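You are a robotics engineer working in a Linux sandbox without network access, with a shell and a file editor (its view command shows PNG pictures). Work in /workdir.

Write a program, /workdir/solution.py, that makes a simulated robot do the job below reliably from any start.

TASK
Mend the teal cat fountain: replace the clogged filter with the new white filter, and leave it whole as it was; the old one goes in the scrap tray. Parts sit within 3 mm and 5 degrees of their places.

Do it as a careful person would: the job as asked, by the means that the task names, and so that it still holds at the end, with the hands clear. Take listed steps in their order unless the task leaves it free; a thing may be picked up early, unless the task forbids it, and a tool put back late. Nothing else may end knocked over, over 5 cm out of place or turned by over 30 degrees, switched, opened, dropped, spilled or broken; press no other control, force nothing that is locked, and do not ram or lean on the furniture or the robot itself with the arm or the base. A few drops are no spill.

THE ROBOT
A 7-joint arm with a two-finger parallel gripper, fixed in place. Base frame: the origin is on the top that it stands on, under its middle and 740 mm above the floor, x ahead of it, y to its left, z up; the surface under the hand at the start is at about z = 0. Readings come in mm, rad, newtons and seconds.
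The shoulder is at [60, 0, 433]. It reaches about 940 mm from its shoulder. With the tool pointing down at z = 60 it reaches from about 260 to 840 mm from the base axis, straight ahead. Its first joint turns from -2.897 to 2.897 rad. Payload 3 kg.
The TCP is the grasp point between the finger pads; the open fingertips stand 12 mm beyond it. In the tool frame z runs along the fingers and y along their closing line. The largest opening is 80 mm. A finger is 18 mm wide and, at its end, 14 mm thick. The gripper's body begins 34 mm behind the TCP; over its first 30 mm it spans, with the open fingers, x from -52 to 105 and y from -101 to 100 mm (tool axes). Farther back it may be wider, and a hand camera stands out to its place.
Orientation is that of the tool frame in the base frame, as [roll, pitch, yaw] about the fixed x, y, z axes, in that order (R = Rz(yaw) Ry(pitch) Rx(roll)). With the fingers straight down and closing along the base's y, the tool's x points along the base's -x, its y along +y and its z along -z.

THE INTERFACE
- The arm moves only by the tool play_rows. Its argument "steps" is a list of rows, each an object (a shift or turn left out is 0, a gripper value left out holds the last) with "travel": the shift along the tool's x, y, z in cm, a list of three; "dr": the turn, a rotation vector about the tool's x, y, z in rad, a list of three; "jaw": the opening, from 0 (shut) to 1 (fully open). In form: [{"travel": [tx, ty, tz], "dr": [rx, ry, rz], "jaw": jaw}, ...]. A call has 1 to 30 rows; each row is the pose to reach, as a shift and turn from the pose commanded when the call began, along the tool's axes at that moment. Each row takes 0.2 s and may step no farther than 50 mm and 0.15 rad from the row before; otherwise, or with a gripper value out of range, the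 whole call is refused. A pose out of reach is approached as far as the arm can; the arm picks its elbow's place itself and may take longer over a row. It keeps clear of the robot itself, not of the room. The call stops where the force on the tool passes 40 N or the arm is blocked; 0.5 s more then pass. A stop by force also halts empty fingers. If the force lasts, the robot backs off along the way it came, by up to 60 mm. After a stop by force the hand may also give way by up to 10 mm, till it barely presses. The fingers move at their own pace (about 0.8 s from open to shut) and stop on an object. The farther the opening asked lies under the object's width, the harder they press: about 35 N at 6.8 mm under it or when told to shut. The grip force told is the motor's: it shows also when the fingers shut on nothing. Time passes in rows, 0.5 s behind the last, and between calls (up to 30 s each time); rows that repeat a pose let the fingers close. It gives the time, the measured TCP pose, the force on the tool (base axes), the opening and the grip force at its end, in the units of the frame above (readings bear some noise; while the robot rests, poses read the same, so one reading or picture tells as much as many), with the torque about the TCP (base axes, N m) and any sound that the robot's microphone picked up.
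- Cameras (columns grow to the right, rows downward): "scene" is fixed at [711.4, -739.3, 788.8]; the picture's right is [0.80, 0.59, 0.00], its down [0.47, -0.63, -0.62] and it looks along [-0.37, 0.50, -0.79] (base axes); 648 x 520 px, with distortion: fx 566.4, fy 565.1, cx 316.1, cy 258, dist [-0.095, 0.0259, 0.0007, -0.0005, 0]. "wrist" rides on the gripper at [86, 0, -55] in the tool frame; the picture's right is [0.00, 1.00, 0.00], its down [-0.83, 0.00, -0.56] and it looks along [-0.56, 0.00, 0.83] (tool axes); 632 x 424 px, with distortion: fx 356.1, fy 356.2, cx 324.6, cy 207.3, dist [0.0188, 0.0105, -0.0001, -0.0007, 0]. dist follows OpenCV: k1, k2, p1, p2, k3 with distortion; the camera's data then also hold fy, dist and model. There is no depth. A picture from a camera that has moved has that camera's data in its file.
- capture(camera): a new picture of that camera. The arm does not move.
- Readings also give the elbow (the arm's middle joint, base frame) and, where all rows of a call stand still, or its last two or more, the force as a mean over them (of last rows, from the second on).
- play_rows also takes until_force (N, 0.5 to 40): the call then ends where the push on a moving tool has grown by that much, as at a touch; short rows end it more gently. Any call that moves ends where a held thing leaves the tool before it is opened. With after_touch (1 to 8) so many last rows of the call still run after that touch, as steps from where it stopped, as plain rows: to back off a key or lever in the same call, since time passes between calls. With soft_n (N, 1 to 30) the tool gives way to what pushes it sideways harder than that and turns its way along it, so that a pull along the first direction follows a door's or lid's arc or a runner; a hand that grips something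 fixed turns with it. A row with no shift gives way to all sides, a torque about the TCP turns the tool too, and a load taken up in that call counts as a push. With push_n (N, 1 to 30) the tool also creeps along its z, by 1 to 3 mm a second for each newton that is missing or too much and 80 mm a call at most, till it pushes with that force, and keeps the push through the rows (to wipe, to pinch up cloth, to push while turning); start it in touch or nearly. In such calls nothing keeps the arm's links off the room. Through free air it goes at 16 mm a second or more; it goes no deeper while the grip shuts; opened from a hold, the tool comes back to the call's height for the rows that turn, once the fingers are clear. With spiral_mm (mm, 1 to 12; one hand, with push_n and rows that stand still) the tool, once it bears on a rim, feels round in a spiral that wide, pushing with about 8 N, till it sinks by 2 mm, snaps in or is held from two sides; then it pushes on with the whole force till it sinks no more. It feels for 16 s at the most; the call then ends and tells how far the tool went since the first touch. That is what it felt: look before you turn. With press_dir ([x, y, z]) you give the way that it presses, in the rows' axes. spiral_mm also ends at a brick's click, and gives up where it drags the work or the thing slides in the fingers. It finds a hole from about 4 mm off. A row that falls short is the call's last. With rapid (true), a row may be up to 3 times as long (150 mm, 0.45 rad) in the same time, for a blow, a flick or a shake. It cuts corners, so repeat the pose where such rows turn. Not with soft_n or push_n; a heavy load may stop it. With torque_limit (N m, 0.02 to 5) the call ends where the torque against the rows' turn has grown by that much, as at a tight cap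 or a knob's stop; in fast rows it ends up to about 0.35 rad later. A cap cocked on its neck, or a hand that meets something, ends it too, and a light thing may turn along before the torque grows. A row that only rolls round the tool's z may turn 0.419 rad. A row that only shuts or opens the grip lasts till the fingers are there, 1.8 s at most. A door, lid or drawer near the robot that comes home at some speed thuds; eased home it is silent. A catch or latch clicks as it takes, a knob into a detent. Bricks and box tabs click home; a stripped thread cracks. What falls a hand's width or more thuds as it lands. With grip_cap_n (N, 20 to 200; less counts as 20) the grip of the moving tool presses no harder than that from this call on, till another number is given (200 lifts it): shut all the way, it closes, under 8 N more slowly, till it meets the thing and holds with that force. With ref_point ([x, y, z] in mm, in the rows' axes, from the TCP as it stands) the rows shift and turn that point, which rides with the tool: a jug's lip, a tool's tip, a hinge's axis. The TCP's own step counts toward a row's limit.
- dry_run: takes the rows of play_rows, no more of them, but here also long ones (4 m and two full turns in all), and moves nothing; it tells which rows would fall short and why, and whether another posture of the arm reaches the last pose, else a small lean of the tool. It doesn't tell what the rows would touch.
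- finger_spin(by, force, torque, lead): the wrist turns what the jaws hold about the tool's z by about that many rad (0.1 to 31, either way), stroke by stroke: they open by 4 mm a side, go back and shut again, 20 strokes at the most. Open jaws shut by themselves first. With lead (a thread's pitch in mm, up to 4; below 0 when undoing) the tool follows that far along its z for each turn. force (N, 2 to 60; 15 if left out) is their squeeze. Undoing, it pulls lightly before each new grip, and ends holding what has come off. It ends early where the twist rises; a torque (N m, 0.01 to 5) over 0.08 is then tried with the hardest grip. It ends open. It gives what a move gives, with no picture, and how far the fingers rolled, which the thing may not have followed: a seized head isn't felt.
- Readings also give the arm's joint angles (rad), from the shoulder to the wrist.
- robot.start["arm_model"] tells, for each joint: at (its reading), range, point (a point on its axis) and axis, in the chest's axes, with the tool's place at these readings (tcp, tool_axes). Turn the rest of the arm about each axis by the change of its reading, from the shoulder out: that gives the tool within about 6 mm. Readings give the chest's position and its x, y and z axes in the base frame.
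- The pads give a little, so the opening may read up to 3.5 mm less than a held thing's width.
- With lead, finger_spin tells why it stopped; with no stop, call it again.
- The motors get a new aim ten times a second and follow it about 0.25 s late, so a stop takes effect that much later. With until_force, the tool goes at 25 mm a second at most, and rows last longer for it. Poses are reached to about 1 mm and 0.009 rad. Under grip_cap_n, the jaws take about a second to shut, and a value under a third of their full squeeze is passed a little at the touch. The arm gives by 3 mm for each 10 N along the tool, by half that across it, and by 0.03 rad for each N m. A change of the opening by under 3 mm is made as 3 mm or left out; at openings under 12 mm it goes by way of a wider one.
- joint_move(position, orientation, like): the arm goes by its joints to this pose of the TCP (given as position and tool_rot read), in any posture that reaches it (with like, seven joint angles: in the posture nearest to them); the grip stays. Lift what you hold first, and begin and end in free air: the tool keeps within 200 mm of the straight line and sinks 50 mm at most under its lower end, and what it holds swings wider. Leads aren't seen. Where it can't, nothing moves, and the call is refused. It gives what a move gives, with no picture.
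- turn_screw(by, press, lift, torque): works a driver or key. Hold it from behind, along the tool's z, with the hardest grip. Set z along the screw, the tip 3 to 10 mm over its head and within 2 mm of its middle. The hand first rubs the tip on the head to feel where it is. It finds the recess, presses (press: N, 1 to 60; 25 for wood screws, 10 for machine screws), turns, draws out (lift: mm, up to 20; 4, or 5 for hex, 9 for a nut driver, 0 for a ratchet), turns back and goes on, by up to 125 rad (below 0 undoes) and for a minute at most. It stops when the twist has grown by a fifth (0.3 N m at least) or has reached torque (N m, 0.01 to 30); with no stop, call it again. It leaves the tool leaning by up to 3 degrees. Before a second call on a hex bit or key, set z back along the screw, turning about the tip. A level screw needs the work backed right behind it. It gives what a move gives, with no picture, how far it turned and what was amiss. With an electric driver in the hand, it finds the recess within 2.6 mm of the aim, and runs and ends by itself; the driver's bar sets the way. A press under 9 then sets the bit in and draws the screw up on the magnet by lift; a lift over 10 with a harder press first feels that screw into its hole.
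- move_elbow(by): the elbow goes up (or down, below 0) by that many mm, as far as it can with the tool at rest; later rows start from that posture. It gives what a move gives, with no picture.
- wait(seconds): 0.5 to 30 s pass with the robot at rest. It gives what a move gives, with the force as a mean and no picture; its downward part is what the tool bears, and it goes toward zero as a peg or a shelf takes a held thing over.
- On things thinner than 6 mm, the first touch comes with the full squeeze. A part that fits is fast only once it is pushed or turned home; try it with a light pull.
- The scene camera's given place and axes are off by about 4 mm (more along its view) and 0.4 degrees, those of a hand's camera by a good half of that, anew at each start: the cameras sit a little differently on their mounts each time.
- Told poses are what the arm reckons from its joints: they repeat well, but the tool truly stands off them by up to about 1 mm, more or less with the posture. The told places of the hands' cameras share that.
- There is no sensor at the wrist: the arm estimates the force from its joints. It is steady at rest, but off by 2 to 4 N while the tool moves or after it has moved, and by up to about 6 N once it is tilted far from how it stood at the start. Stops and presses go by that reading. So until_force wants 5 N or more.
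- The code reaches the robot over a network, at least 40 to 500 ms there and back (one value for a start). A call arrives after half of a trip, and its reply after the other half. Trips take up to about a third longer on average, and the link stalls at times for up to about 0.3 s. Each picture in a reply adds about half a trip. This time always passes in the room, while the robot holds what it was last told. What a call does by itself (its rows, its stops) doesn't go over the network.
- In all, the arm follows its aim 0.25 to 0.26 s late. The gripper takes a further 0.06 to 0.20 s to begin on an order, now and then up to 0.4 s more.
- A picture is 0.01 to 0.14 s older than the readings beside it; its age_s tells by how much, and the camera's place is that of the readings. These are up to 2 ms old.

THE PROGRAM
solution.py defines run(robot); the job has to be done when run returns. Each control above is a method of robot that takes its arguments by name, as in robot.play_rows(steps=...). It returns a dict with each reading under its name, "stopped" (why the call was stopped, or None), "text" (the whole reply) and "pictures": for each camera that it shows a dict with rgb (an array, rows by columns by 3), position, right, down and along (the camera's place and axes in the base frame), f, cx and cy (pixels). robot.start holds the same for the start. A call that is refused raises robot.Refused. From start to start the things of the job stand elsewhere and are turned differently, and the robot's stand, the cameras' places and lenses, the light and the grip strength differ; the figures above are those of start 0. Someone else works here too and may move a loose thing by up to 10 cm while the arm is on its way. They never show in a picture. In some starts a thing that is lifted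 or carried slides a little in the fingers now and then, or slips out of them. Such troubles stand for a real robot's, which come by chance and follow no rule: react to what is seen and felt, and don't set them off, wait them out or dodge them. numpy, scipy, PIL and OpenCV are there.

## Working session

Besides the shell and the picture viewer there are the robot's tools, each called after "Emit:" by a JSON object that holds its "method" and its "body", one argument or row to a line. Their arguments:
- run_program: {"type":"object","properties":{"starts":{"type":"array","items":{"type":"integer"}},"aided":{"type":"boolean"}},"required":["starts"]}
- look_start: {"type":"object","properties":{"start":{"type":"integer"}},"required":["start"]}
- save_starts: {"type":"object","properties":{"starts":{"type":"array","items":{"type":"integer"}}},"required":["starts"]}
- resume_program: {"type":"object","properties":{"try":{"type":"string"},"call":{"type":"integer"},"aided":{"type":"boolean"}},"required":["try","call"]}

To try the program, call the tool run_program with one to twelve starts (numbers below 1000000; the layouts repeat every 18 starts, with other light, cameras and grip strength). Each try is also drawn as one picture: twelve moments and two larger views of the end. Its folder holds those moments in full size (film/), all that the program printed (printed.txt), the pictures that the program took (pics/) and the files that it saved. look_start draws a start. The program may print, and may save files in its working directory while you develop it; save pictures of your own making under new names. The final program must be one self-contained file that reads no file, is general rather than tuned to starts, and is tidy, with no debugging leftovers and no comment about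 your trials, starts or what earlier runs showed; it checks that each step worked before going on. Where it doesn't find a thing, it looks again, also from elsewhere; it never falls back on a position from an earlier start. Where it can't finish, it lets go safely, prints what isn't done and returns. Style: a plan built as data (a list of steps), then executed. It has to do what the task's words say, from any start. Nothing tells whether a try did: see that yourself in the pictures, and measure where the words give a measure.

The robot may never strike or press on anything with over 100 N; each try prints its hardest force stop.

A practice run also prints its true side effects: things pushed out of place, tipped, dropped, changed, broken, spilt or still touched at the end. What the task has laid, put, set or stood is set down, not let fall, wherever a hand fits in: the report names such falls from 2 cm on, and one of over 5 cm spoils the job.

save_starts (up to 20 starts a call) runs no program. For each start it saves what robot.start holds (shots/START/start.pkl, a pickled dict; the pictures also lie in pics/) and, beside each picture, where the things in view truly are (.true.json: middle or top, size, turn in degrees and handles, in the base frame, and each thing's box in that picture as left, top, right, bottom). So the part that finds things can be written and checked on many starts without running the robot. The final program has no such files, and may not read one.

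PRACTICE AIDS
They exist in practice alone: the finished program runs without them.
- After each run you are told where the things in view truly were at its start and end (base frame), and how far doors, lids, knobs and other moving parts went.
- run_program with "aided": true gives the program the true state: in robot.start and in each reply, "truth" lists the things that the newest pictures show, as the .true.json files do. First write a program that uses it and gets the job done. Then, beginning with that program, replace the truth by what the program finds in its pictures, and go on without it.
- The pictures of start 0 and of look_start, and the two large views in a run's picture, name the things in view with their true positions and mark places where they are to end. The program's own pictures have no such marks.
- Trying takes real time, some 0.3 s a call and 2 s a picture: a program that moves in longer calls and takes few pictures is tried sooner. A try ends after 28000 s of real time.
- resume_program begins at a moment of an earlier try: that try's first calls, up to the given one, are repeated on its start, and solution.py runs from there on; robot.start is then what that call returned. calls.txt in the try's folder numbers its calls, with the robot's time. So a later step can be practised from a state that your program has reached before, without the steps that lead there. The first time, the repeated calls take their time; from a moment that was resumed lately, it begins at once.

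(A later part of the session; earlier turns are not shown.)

```bash
cd /workdir && cat src/b_vision.py
```

```text
# ---------------------------------------------------------------- vision

class View:
    """One picture with its camera model, its colour classes and its edge strengths."""

    BINS = 12

    def __init__(self, picture, mount=np.zeros(6)):
        self.rgb = np.ascontiguousarray(picture["rgb"], np.uint8)
        self.size = np.array(self.rgb.shape[1::-1])
        self.focal = np.array([picture["f"], picture.get("fy", picture["f"])], float)
        self.centre = np.array([picture["cx"], picture["cy"]], float)
        self.dist = np.array(picture.get("dist", np.zeros(5)), float)
        self.told_origin = np.array(picture["position"], float)
        axes = np.array([picture["right"], picture["down"], picture["along"]], float).T
        self.told_axes = Rotation.from_matrix(axes).as_matrix()
        self.remount(mount)
        tone = cv2.GaussianBlur(np.sqrt(self.rgb.astype(np.float32) + 8), (0, 0), 0.7)
        self.gx, self.gy = cv2.Sobel(tone, -1, 1, 0) / 8, cv2.Sobel(tone, -1, 0, 1) / 8
        self.grain = max(0.03, float(np.median(np.linalg.norm(self.gx, axis=2))))
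        self.covered = np.zeros(self.rgb.shape[:2], np.uint8)

    def remount(self, mount):
        """Corrects the told camera pose by a shift and a turn, both in the camera's axes."""
        self.origin = self.told_origin + self.told_axes @ mount[:3]
        self.axes = self.told_axes @ spin(mount[3:])

    def project(self, points):
        q = (points - self.origin) @ self.axes
        depth = np.maximum(q[..., 2], 1.0)
        x, y = np.clip(q[..., 0] / depth, -1.3, 1.3), np.clip(q[..., 1] / depth, -1.3, 1.3)
        k1, k2, p1, p2, k3 = self.dist
        r2 = x * x + y * y
        k = 1 + r2 * (k1 + r2 * (k2 + r2 * k3))
        bent = np.stack([x * k + 2 * p1 * x * y + p2 * (r2 + 2 * x * x),
                         y * k + p1 * (r2 + 2 * y * y) + 2 * p2 * x * y], -1)
        return bent * self.focal + self.centre

    def normals(self, points, tangents):
        run = unit(self.project(points + 0.1 * tangents) - self.project(points))
        return np.stack([run[:, 1], -run[:, 0]], 1)

    def pixel_size(self, point):
        return np.linalg.norm(point - self.origin) / self.focal[0]

    def cover(self, points):
        """Leaves the convex hull of these points out of all searches."""
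        cv2.fillConvexPoly(self.covered, cv2.convexHull(np.rint(self.project(points)).astype(np.int32)), 1)

    def pick(self, image, uv):
        px = np.clip(np.rint(uv), 0, self.size - 1).astype(np.int32)
        return image[px[..., 1], px[..., 0]]

    def shows(self, uv):
        return np.all((uv >= 3) & (uv <= self.size - 4), axis=-1) & (self.pick(self.covered, uv) == 0)

    def tinted(self, tint, points):
        """Which of the points are in view and of that colour class."""
        uv = self.project(points)
        return self.shows(uv) & self.pick(self.tints[tint], uv)

    @cached_property
    def tints(self):
        colour = cv2.GaussianBlur(self.rgb.astype(np.float32), (0, 0), 1.0) + 4
        light = colour.sum(2)
        r, g, b = np.moveaxis(colour, 2, 0) / light
        tints = {"table": (b - g > 0.025) & (r - g > -0.12 * (b - g)) & (r - b < 0.03) & (light > 45),
                 "teal": (g - r > 0.04) & (b - r > 0.04),
                 "red": (r - g > 0.24) & (r - b > 0.24) & (np.abs(g - b) < 0.35 * (r - g)),
                 "yellow": (g - b > 0.15) & (r - g > -0.01),
                 "brown": (g - b > 0.03) & (r - b > 0.03)}
        tints["pale"] = np.ptp([r, g, b], axis=0) < 0.09
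        tints["paper"] = ~tints["table"] & (light > 200)
        return tints

    def strength(self, gx, gy, nx, ny):
        """The gradient across an edge of this normal, and how clear that edge is from 0 to 1."""
        across = np.sqrt(np.einsum("...c,...c", *[gx * nx + gy * ny] * 2))
        along = np.sqrt(np.einsum("...c,...c", *[gy * nx - gx * ny] * 2))
        clear = np.maximum(across - 1.5 * along - self.grain, 0)
        return across, clear / (clear + 2.5 * self.grain)

    @cached_property
    def edge_maps(self):
        """Edge clearness for each direction, widened by a pixel, less that of mere clutter."""
        maps = []
        for angle in np.pi * np.arange(self.BINS, dtype=np.float32) / self.BINS:
            wide = cv2.dilate(self.strength(self.gx, self.gy, np.cos(angle), np.sin(angle))[1], np.ones((3, 3)))
            maps.append(wide - 0.6 * cv2.blur(wide, (15, 15)))
        return np.array(maps)

    def scan(self, points, normals, shifts):
        """How well the edge points meet the picture's edges under each shift."""
        uv = self.project(points + shifts[:, None])
        shown = self.shows(uv)
        px = np.clip(np.rint(uv), 0, self.size - 1).astype(np.int32)
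        bins = np.rint(np.arctan2(normals[:, 1], normals[:, 0]) * self.BINS / np.pi).astype(int) % self.BINS
        found = self.edge_maps[bins, px[..., 1], px[..., 0]] * shown
        return found.sum(1) / np.maximum(shown.sum(1), max(12, 0.5 * len(points)))

    def match(self, uv, normals, sigma):
        """For each point, the offset to the picture's edge near it, the trust in it and its clearness."""
        reach = np.ceil(2.5 * sigma + 1)
        offsets = np.arange(-reach, reach + 0.1, 0.5)
        probes = (uv[:, None] + offsets[:, None] * normals[:, None]).astype(np.float32)
        gx, gy = (cv2.remap(g, probes, None, cv2.INTER_LINEAR) for g in (self.gx, self.gy))
        across, clear = self.strength(gx, gy, *normals.T[:, :, None, None])
        left, mid, right = across[:, :-2], across[:, 1:-1], across[:, 2:]
        peak = (mid > left) & (mid >= right) & self.shows(uv)[:, None]
        where = offsets[1:-1] + 0.25 * peak * (left - right) / np.where(peak, left - 2 * mid + right, -1)
        weight = peak * clear[:, 1:-1] * np.exp(-0.5 * (where / sigma) ** 2)
        total = weight.sum(1)
        offset = (weight * where).sum(1) / np.maximum(total, 1e-9)
        return offset, total / (total + 0.25) / (1 + (offset / sigma) ** 2), weight.max(1)

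    def slopes(self, points, normals):
        """Pixels across the edge for each mm that a point moves along the base's axes."""
        uv = self.project(points)
        return np.stack([((self.project(points + 0.01 * e) - uv) * normals).sum(1) / 0.01 for e in np.eye(3)], 1)


Fit = namedtuple("Fit", "bodies score")


def outline(view, bodies, others=(), spacing=4.0):
    """The edge points and normals of a group of bodies."""
    found = [b.edges(view, [o for o in (*bodies, *others) if o is not b], spacing) for b in bodies]
    return tuple(np.concatenate(column) for column in zip(*found))


def agreement(view, bodies, others=()):
    """From 0 to 1, how clearly the picture shows these bodies just there."""
    points, normals = outline(view, bodies, others)
    uv = view.project(points)
    shown = view.shows(uv).sum()
    if shown < 12:
        return 0.0
    return float(view.match(uv, normals, 1.0)[2].sum() / max(shown, 0.4 * len(points)))


def refine(view, bodies, others, spread, frame=np.eye(3)):
    """Moves a group onto the picture's edges; spread is the expected shift and turn along the frame's axes."""
    stiffness, done = 1 / np.array(spread, float) ** 2, np.zeros(6)
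    for sigma in (2.0, 1.4, 1.0, 0.8):
        points, normals = outline(view, bodies, others)
        if len(points) < 12:
            break
        for _ in range(2):
            pivot = bodies[0].middle
            offset, trust, _ = view.match(view.project(points), normals, sigma)
            slope = view.slopes(points, normals)
            jac = np.hstack([slope @ frame, np.cross(points - pivot, slope) @ frame])
            step = np.linalg.solve(jac.T @ (jac * trust[:, None]) + np.diag(stiffness),
                                   jac.T @ (trust * offset) - stiffness * done)
            done += step
            shift, turn = frame @ step[:3], spin(frame @ step[3:])
            points = pivot + (points - pivot) @ turn.T + shift
            bodies = [b.moved(shift, turn, pivot) for b in bodies]
    return Fit(bodies, agreement(view, bodies, others))


STANDING = (5, 5, 0.3, 1e-4, 1e-4, 1e-4)
TUMBLED = (5, 5, 4, 0.1, 0.1, 0.1)


def colouring(view, body, others):
    """From 0 to 1, how much of the body is in plain view and has its own colour."""
    probes = 0.85 * body.cloud + 0.15 * body.middle
    plain = probes[view.shows(view.project(probes))]
    for other in others:
        plain = plain[~other.hides(plain, view.origin)]
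    return view.tinted(body.kind.tint, plain).sum() / max(len(plain), 0.8 * len(probes))


def best_of(fits, count):
    return sorted(fits, key=lambda fit: -fit.score)[:count]


def sweep(view, bodies, others, radius, count):
    """Rough fits of a group, shifted on its level by up to the radius."""
    first = bodies[0]
    pixel = view.pixel_size(first.middle)
    tile = max(12.0, 0.07 * pixel * view.focal[0])
    probes = first.cloud[::9] + disc(1.5 * tile, tile / 2)[:, None]
    shifts, scores = [], []
    for centre in disc(radius + 0.7 * tile, 2 * tile):
        if view.tinted(first.kind.tint, probes + centre).mean(1).max() < (0.3 if len(bodies) == 1 else 0.03):
            continue
        near = disc(1.45 * tile, 2.2 * view.pixel_size(first.middle + centre))
        near = near[(np.abs(near).max(1) <= tile + pixel) & (np.linalg.norm(near + centre, axis=1) <= radius)]
        points, normals = outline(view, [b.moved(centre) for b in bodies], others, max(3.0, first.radius / pixel / 7))
        if len(near) and len(points):
            share = view.tinted(first.kind.tint, first.cloud[::9] + (near + centre)[:, None]).mean(1)
            weight = np.minimum(2 * share, 1) * min(len(points) / 30, 1) if len(bodies) == 1 else 1
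            shifts.append(near + centre)
            scores.append(weight * view.scan(points, normals, near))
    if not shifts:
        return []
    shifts, scores = np.concatenate(shifts), np.concatenate(scores)
    return [Fit([b.moved(shifts[i]) for b in bodies], scores[i])
            for i in peaks(shifts, scores, max(4 * pixel, radius / 15), count)]


def search(view, groups, others, radius, count=3, spread=STANDING):
    """The best fits of any of the groups within the radius of where it is thought to be, best first."""
    rough = best_of([fit for group in groups for fit in sweep(view, group, others, radius, min(count, 4))], count)
    return best_of([refine(view, fit.bodies, others, spread) for fit in rough], count)


def fit_held(view, part, pose):
    """The best fit of a part that may have slid or turned between the pads of the tool at this pose."""
    steady = refine(view, [part], [], (2, 0.5, 0.4, 0.003, 0.003, 0.003), pose.axes)
    slides = np.array(list(product(np.arange(-10, 10, 0.7), [0], np.arange(-6, 26, 1.0)))) @ pose.axes.T
    rough = []
    for turn in np.arange(-0.5, 0.51, 0.05):
        turned = part.moved(turn=spin(turn * pose.axes[:, 1]), pivot=pose.position)
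        scores = view.scan(*outline(view, [turned], (), 8.0), slides)
        rough.append(Fit([turned.moved(slides[scores.argmax()])], scores.max()))
    slid, = best_of([refine(view, fit.bodies, [], (4, 0.5, 4, 0.01, 0.1, 0.01), pose.axes)
                     for fit in best_of(rough, 5)], 1)
    return slid if slid.score > steady.score + 0.06 else steady


def calibrate(views, bodies, depth):
    """The hand camera's error of mounting, from pictures of one standing group with the hand turned.

    Starts from the camera lying that much deeper along its view. Gives the agreement, the error and the group.
    """
    stiffness = 1 / np.array([3, 3, 5, 0.005, 0.005, 0.005, 10, 10]) ** 2
    known = depth * np.eye(8)[2]
    lhs, rhs = np.diag(stiffness), np.zeros(8)
    for view in views:
        view.remount(known[:6])
        for fit in search(view, [bodies], [], 20, 4)[:1]:
            jac = np.hstack([-view.told_axes, np.zeros((3, 3)), np.eye(3)[:, :2]])
            lhs, rhs = lhs + 10 * jac.T @ jac, rhs + 10 * jac.T @ (fit.bodies[0].foot - bodies[0].foot)
    known += np.linalg.solve(lhs, rhs)
    for sigma in (2, 2, 1.5, 1, 1, 0.8, 0.8):
        lhs, rhs = np.diag(stiffness), -stiffness * known
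        group = [b.moved(at_height(known[6:], 0)) for b in bodies]
        for view in views:
            view.remount(known[:6])
            points, normals = outline(view, group)
            offset, trust, _ = view.match(view.project(points), normals, sigma)
            slope = view.slopes(points, normals)
            jac = np.hstack([-slope @ view.told_axes, -np.cross(points - view.origin, slope) @ view.axes,
                             slope[:, :2]])
            lhs, rhs = lhs + jac.T @ (jac * trust[:, None]), rhs + jac.T @ (trust * offset)
        known += np.linalg.solve(lhs, rhs)
    return min(agreement(view, group) for view in views), known[:6], group


class Plan:
    """A grid on a level plane, for pictures laid out as seen from above."""

    def __init__(self, centre, half, cell, z=0.0):
        line = np.arange(-half, half + cell / 2, cell)
        x, y = np.meshgrid(centre[0] + line, centre[1] + line)
        self.cell, self.points = cell, np.stack([x, y, np.full_like(x, z)], -1)

    def of(self, tint, views):
        return np.any([view.tinted(tint, self.points) for view in views], axis=0)


def best_place(plan, image, template):
    """Where on the plan the image answers best to the template, and how well."""
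    score = cv2.filter2D(image.astype(np.float32), -1, template.astype(np.float32), borderType=cv2.BORDER_CONSTANT)
    spot = np.unravel_index(score.argmax(), score.shape)
    return plan.points[spot][:2], score[spot]


def find_tray(view, near, half):
    """The tray's (x, y, yaw), as a red patch of its size, or None."""
    levels = [Plan(near, half, 3.0, z) for z in (TRAY_FLOOR, TRAY_RIM)]
    red = np.array([plan.of("red", [view]) for plan in levels])
    shown = np.array([view.shows(view.project(plan.points)) for plan in levels])
    sides = 1.0 * red.all(0) - (shown & ~red).any(0)
    patch = Plan((0, 0), 93, 3.0).points
    best, most = None, 1.1
    for yaw in np.radians(np.arange(0, 180, 4)):
        beyond = (np.abs(patch @ spin(UP * yaw)[:, :2]) - np.array(TRAY_SIZE) / 2).max(-1)
        inside, outside = beyond < 0, (beyond >= 0) & (beyond < 12)
        spot, score = best_place(levels[0], sides, inside / inside.sum() - outside / outside.sum())
        if score > most:
            best, most = np.array([*spot, yaw]), score
    return best


def find_leaflet(views):
    """The leaflet's (x, y, yaw), as a sheet that rises from the table along an edge of its width, or None."""
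    plan = Plan((0, 0), 1100, 8.0)
    table = plan.of("table", views)
    sides = table.astype(np.float32) - (plan.of("paper", views) & ~table)
    patch = Plan((0, 0), 272, plan.cell).points
    places, scores = [], []
    for yaw in np.radians(np.arange(0, 360, 3)):
        along, behind = np.moveaxis(patch @ spin(UP * yaw)[:, :2], -1, 0)
        along, back, front = np.abs(along), np.abs(behind - 16) < 12, np.abs(behind + 16) < 12
        zones = ((front & (along < 260), 0.35), (back & (along < 200), -0.35), (back & (np.abs(along - 245) < 22), 0.3))
        spot, score = best_place(plan, sides, sum(share * zone / zone.sum() for zone, share in zones))
        places.append([*spot, yaw])
        scores.append(score)
    places, best, most = np.array(places), None, 0.12
    line = np.linspace(0.03, 0.97, 24)
    along = np.concatenate([2 * line - 1, 2 * line - 1, 0 * line - 1, 0 * line + 1])
    up = np.concatenate([0 * line, 0 * line + 1, line, line])
    level = np.arange(len(up)) < 2 * len(line)
    shifts = disc(36, 3)
    for i in peaks(places * [1, 1, 300], np.array(scores), 100, 5):
        for turn in np.radians(np.arange(-3, 3.1, 1)):
            place = places[i] + [0, 0, turn]
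            points = leaflet_points(place, along, up)
            tangents = unit(leaflet_points(place, along + 0.01 * level, up + 0.01 * ~level) - points)
            score = scores[i] * np.max([v.scan(points, v.normals(points, tangents), shifts) for v in views], axis=0)
            if score.max() > most:
                best, most = place + shifts[score.argmax()], score.max()
    return best
```

```bash
cd /workdir && cat src/c_arm.py
```

```text
# ---------------------------------------------------------------- arm

Pose = namedtuple("Pose", "position axes")
FULL_OPEN = 80.0


def pointing(yaw, lean=0.0):
    """Tool axes with the fingers down and the camera looking along yaw, the fingers leaned that way."""
    c, s = np.cos(yaw), np.sin(yaw)
    return np.array([[-c, -s, 0], [-s, c, 0], [0, 0, -1]]) @ spin([0, -lean, 0])


def heading(axes):
    return np.arctan2(-axes[0, 1], axes[1, 1])


def rotvec(matrix):
    return Rotation.from_matrix(matrix).as_rotvec()


def shifted(pose, by):
    return Pose(pose.position + by, pose.axes)


def backed(pose, by):
    return shifted(pose, -by * pose.axes[:, 2])


def between(start, end, share):
    return Pose(start.position + share * (end.position - start.position),
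                spin(share * rotvec(end.axes @ start.axes.T)) @ start.axes)


def eased(length, turn):
    """Shares of a move, one for each row, slow at both ends; the last is repeated."""
    count = int(np.ceil(1.5 * max(length / 42, turn / 0.135, 0.1)))
    shares = np.append(np.arange(1, count + 1) / count, 1)
    return shares ** 2 * (3 - 2 * shares)


def span(start, end):
    return np.linalg.norm(end.position - start.position), np.linalg.norm(rotvec(end.axes @ start.axes.T))


def line(start, end):
    return [between(start, end, share) for share in eased(*span(start, end))]


def stepped(poses, length, turn):
    """The poses after the first, with more put in so that no step is longer than length and turn."""
    steps = []
    for here, there in zip(poses, poses[1:]):
        count = int(np.ceil(max(*np.divide(span(here, there), (length, turn)), 0.1)))
        steps += [between(here, there, (k + 1) / count) for k in range(count)]
    return steps


def finger_boxes(opening):
    """Boxes round the fingers, as lowest and highest corners in the tool frame."""
    boxes = np.array([[[-9.5, -0.5, 2], [9.5, 17, 12]], [[-9.5, -0.5, -8], [9.5, 20.5, 2]],
                      [[-10.5, 5, -15], [10.5, 23.5, -6]], [[-10.5, 9, -38], [10.5, 27, -15]]]) + [0, opening / 2, 0]
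    return np.concatenate([boxes, np.sort(boxes * [1, -1, 1], axis=1)])


def hand_boxes(*openings):
    """Boxes round the gripper's body, its camera, its neck and its fingers at each of the openings."""
    return np.concatenate([[[[-49, -101, -150], [49, 101, -35]], [[49, -50, -150], [96, 50, -47]],
                            [[96, -50, -150], [106, 50, -58]], [[-70, -70, -220], [70, 70, -150]]],
                           *map(finger_boxes, openings)])


def lowest(boxes, pose):
    """The height of the lowest corner of boxes that ride with the tool."""
    return pose.position[2] + (boxes * pose.axes[2]).min(1).sum(1).min()


def corners(box, pose):
    return pose.position + np.array(list(product(*box.T))) @ pose.axes.T


class Arm:
    """Moves the tool, and keeps count of the commanded pose that the rows start from."""

    FLANGE, WRIST_OFFSET, NEAREST, FOLDED, FARTHEST, GIRTH = 207, 88, 205, 218, 708, 80
    UPPER_ARM, FOREARM, FOREARM_SKEW, ROLLS = 326.6, 392.8, 0.21, (-3.4, 1.85)

    def __init__(self, robot):
        self.robot, self.reading = robot, robot.start
        chest = np.array(self.reading["chest axes"]).T
        self.shoulder = self.reading["chest position"] + chest @ self.reading["arm_model"]["point"][1]
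        self.aim, self.heard = self.pose, ""

    def call(self, control, **arguments):
        try:
            self.reading = control(**arguments)
        except self.robot.Refused as refusal:
            raise Trouble(f"a move was refused ({refusal})") from refusal
        self.heard += str(self.reading.get("heard", ""))

    @property
    def pose(self):
        return Pose(np.array(self.reading["position"], float),
                    Rotation.from_euler("xyz", self.reading["tool_rot"]).as_matrix())

    @property
    def width(self):
        return self.reading["width"]

    @property
    def load(self):
        """The downward force on the tool."""
        return -self.reading["ft_force"][2]

    @property
    def twisted(self):
        """Whether the upper arm or the forearm has rolled far to the side."""
        return abs(self.reading["joint angles"][2]) > 0.9 or abs(self.reading["joint angles"][4]) > 1.2

    @property
    def hooked(self):
        """Whether the forearm passes behind the pole of the robot's stand."""
        elbow, tool = np.array(self.reading["elbow"]), self.pose.position
        return elbow[1] < POLE[1] < tool[1] and np.cross(tool - elbow, POLE - elbow)[2] < 0

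    def polar(self, point):
        offset = point[:2] - self.shoulder[:2]
        return np.linalg.norm(offset), bearing(offset)

    def roll(self, pose):
        """The last joint's angle at this pose, with the arm in an upright plane."""
        middle = np.mean(self.ROLLS)
        return middle + wrap(self.polar(pose.position)[1] - heading(pose.axes) - middle)

    def wrist(self, pose):
        """The middle of the wrist at this pose, and the direction of its crosswise joint."""
        along = pose.axes[:, 2]
        flange = pose.position - self.FLANGE * along
        left = np.cross(UP, flange - self.shoulder)
        side = unit(left - along * (left @ along))
        return flange - self.WRIST_OFFSET * np.cross(along, side), side

    def bend(self, pose):
        """The angle between the forearm and the tool at this pose."""
        outward, _, up = pose.axes[:, 2] @ spin(UP * self.polar(pose.position)[1])
        offset = self.wrist(pose)[0] - self.shoulder
        distance = np.linalg.norm(offset)
        cosine = (self.FOREARM ** 2 + distance ** 2 - self.UPPER_ARM ** 2) / (2 * self.FOREARM * distance)
        forearm = np.pi - np.arccos(offset[2] / distance) - np.arccos(min(cosine, 1)) - self.FOREARM_SKEW
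        return forearm - np.arctan2(outward, -up)

    def wrings(self, pose):
        """Whether the tool leans so far to the side that the forearm has to roll over."""
        sideways = pose.axes[:, 2] @ spin(UP * self.polar(pose.position)[1])[:, 1]
        return abs(sideways) > np.clip(0.12 + 1.2 * self.bend(pose), 0.12, 0.62)

    def reaches(self, pose):
        """Whether the pose is in easy reach, with room left in the joints of the wrist."""
        return (self.NEAREST < np.linalg.norm(self.wrist(pose)[0] - self.shoulder) < self.FARTHEST
                and self.ROLLS[0] < self.roll(pose) < self.ROLLS[1] and self.bend(pose) > -0.4 and not self.wrings(pose))

    def twists(self, poses):
        """Whether the forearm would roll far on this way; it rolls along with a tool that is in line with it."""
        rolls = np.abs(np.diff([self.roll(pose) for pose in poses]))
        along = sum(roll for roll, pose in zip(rolls, poses) if self.bend(pose) < 0.27)
        return along > 0.9 or any(map(self.wrings, poses[1:]))

    def spaced(self, pose):
        """The pose, moved outward if the wrist would come too near the shoulder."""
        offset = self.wrist(pose)[0] - self.shoulder
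        lack = np.sqrt(max(self.FOLDED ** 2 - offset[2] ** 2, 0)) - np.linalg.norm(offset[:2])
        return shifted(pose, max(lack, 0) * unit(at_height(offset, 0)))

    def gap(self, pose, boxes, points):
        """The least distance from the points to the forearm, the wrist and boxes that ride with the tool."""
        local = ((points - pose.position) @ pose.axes).astype(np.float32)[:, None]
        outside = np.maximum(np.maximum(boxes[:, 0] - local, local - boxes[:, 1]), 0)
        wrist, side = self.wrist(pose)
        back = unit(self.shoulder + 100 * UP - wrist)
        links = [wrist + a * side + b * back for a, b in product((-75, 75), (0, 110))]
        links += [wrist + 220 * back, backed(pose, self.FLANGE + 20).position]
        return min(np.sqrt(np.einsum("pbc,pbc->pb", outside, outside).min(initial=np.inf)),
                   cdist(links, points).min(initial=np.inf) - self.GIRTH)

    def round_pose(self, distance, direction, height, roll=0.0, tilt=np.zeros(3)):
        """The pose at that distance and direction from the shoulder; the tilt turns with the direction."""
        turn = spin(UP * direction)
        return Pose(at_height(self.shoulder + distance * turn[:, 0], height), turn @ spin(tilt) @ pointing(-roll))

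    def arc(self, start, end):
        """A move round the shoulder that keeps the last joint within its range."""
        def terms(pose):
            distance, direction = self.polar(pose.position)
            tilt = rotvec(pose.axes @ pointing(heading(pose.axes)).T) @ spin(UP * direction)
            return np.array([distance, direction, pose.position[2], self.roll(pose), *tilt])

        first, change = terms(start), terms(end) - terms(start)
        length = np.linalg.norm(change[:3] * [1, first[0] + max(change[0], 0), 1])
        shares = eased(length, abs(change[1] - change[3]) + np.linalg.norm(change[4:]))
        return [self.round_pose(*now[:4], now[4:]) for now in first + shares[:, None] * change]

    def route(self, goal, height):
        """Up to the height, round to above the goal and down to it."""
        first, last = (Pose(at_height(pose.position, height), pose.axes) for pose in (self.aim, goal))
        up = line(self.aim, first) if height > self.aim.position[2] + 1 else []
        down = line(last, goal) if height > goal.position[2] + 1 else []
        return up + self.arc(first, last) + down

    def follow(self, poses, opening=None, **options):
        """Plays the poses as rows and tells whether the last was reached."""
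        poses = stepped([self.aim, *poses], 48, 0.145)
        for first in range(0, len(poses), 22):
            batch, start = poses[first:first + 22], self.aim
            rows = [{"travel": ((pose.position - start.position) @ start.axes / 10).tolist(),
                     "dr": rotvec(start.axes.T @ pose.axes).tolist()} for pose in batch]
            if opening is not None:
                rows[0]["jaw"] = float(np.clip(opening / FULL_OPEN, 0, 1))
            self.call(self.robot.play_rows, steps=rows, **options)
            stop, (missed, turned) = self.reading["stopped"] or "", span(batch[-1], self.pose)
            if "row's line" in stop and "until_force" in options:
                way = unit(batch[-1].position - [start, *batch][-2].position)
                self.aim = shifted(batch[-1], way * ((self.pose.position - batch[-1].position) @ way))
                return False
            if stop or missed > 4 or turned > 0.04:
                self.aim = self.pose
                return False
            self.aim = between(batch[-1], self.pose, 0.2)
        return True

    def feel(self, start, goal, pace, opening=None, force=6.0):
        """Goes to the start and on toward the goal by so many mm a row, till it touches something."""
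        self.follow(stepped([self.aim, start, goal], pace, 0.03), opening, until_force=force)

    def press(self, force):
        """Pushes straight down from a touch with about that force, and eases off."""
        self.follow([shifted(self.aim, -UP * depth) for depth in (*np.arange(1.5, 22, 1.5), 0)], until_force=force)

    def work_in(self, force):
        """Feels round for the way in, then pushes along the fingers with that force."""
        self.call(self.robot.play_rows, steps=[{}], push_n=force, spiral_mm=3)
        self.aim = self.pose

    def untwist(self, goal):
        """Goes to the goal by the joints, so that the arm's links end in an upright plane."""
        like = np.array([self.polar(goal.position)[1], 0.2, 0, 2.3, 0, 0.8, self.roll(goal)])
        self.call(self.robot.joint_move, position=goal.position.tolist(), like=like.tolist(),
                  orientation=Rotation.from_matrix(goal.axes).as_euler("xyz").tolist())
        self.aim = self.pose

    def grip(self, opening):
        self.follow([self.aim] * 2, opening)

    def look(self, camera, mount):
        return View(self.robot.capture(camera=camera)["pictures"][camera], mount)
```

```bash
cd /workdir && cat src/d_bench.py
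```

```text
# ---------------------------------------------------------------- what stands where

class Bench:
    """What has been seen of the table and the things on it."""

    def __init__(self, shoulder):
        self.fountain, self.loose, self.lost = [], {}, {}
        self.vacant = {name: [] for name in KINDS}
        self.tray = self.leaflet = None
        self.plan = Plan(shoulder, 900, 6.0)
        self.bare = np.zeros(self.plan.points.shape[:2], bool)

    @property
    def bodies(self):
        return [*self.fountain, *self.loose.values()]

    @property
    def top(self):
        """The height of the fountain as it stands now."""
        return max(body.point(body.height)[2] for body in self.fountain)

    def body(self, name):
        return next((body for body in self.bodies if body.name == name), None)

    def mounted(self, name):
        return any(body.name == name for body in self.fountain)

    def remove(self, name):
        self.fountain = [body for body in self.fountain if body.name != name]
        self.loose.pop(name, None)

    def lose(self, body):
        """Forgets how the part lies, but not where to begin looking for it."""
        self.remove(body.name)
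        self.lost[body.name] = body.middle

    def put(self, body):
        """Notes a loose part; one that all but stands on the table is taken to do so."""
        if body.axis[2] < -0.3:
            body = body.toward(UP)
        if body.tilt < 0.1 and abs(body.foot[2]) < 3:
            body = Body(body.name, at_height(body.middle, 0))
        self.loose[body.name] = body

    def seat(self, name):
        """The part as it would sit in the fountain."""
        return Body(name, at_height(self.body(KINDS[name].guide).foot, KINDS[name].seat))

    def in_tray(self, point):
        offset = (point - at_height(self.tray, 0)) @ spin(UP * self.tray[2])
        return bool(np.all(np.abs(offset[:2]) < np.array(TRAY_SIZE) / 2))

    def in_basin(self, point):
        basin = self.fountain[0]
        return point[2] < basin.height and np.linalg.norm((point - basin.foot)[:2]) < basin.radius

    def take_in(self, view):
        """Leaves the leaflet out of the view, and notes the bare table in it."""
        if self.leaflet is not None:
            view.cover(leaflet_points(self.leaflet, np.array([[-1], [1]]), np.array([0, 1])))
        self.bare |= self.plan.of("table", [view])
        return view

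    def clouds(self):
        """Points on each of the things that the hand has to keep clear of."""
        clouds = [body.cloud for body in self.bodies]
        clouds.append(frame_points(PLATE_LOW, PLATE_HIGH))
        if self.tray is not None:
            half = np.array([*TRAY_SIZE, 0]) / 2
            rim = frame_points(-half, half + UP * TRAY_RIM)
            clouds.append(rim @ spin(UP * self.tray[2]).T + at_height(self.tray, 0))
        if self.leaflet is not None:
            clouds.append(leaflet_points(self.leaflet, np.linspace(-1, 1, 29)[:, None], np.linspace(0, 1, 21)))
            wall = leaflet_points(self.leaflet, np.linspace(-1.3, 1.3, 21), 1.35)
            clouds.append(np.concatenate([wall * [1, 1, 0] + UP * z for z in range(0, 600, 30)]))
        return clouds

    def room(self):
        """For each cell of the plan, how far the bare table reaches around it."""
        bare = cv2.morphologyEx(self.bare.astype(np.uint8), cv2.MORPH_CLOSE, np.ones((3, 3), np.uint8))
        for cloud in self.clouds():
            cells = np.rint((cloud[:, :2] - self.plan.points[0, 0, :2]) / self.plan.cell).astype(np.int32)
            cv2.fillConvexPoly(bare, cv2.convexHull(cells), 0)
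        return self.plan.cell * cv2.distanceTransform(bare, cv2.DIST_L2, 5)

    def block(self, point, radius):
        self.bare &= np.linalg.norm(self.plan.points - at_height(point, 0), axis=2) > radius


def frame_points(low, high):
    """Points round the upper edge of a box."""
    turn = np.array([[low[0], low[1]], [high[0], low[1]], [high[0], high[1]], [low[0], high[1]]])
    edge = np.linspace(turn, np.roll(turn, 1, 0), 20).reshape(-1, 2)
    return np.column_stack([edge, np.full(len(edge), high[2])])
```

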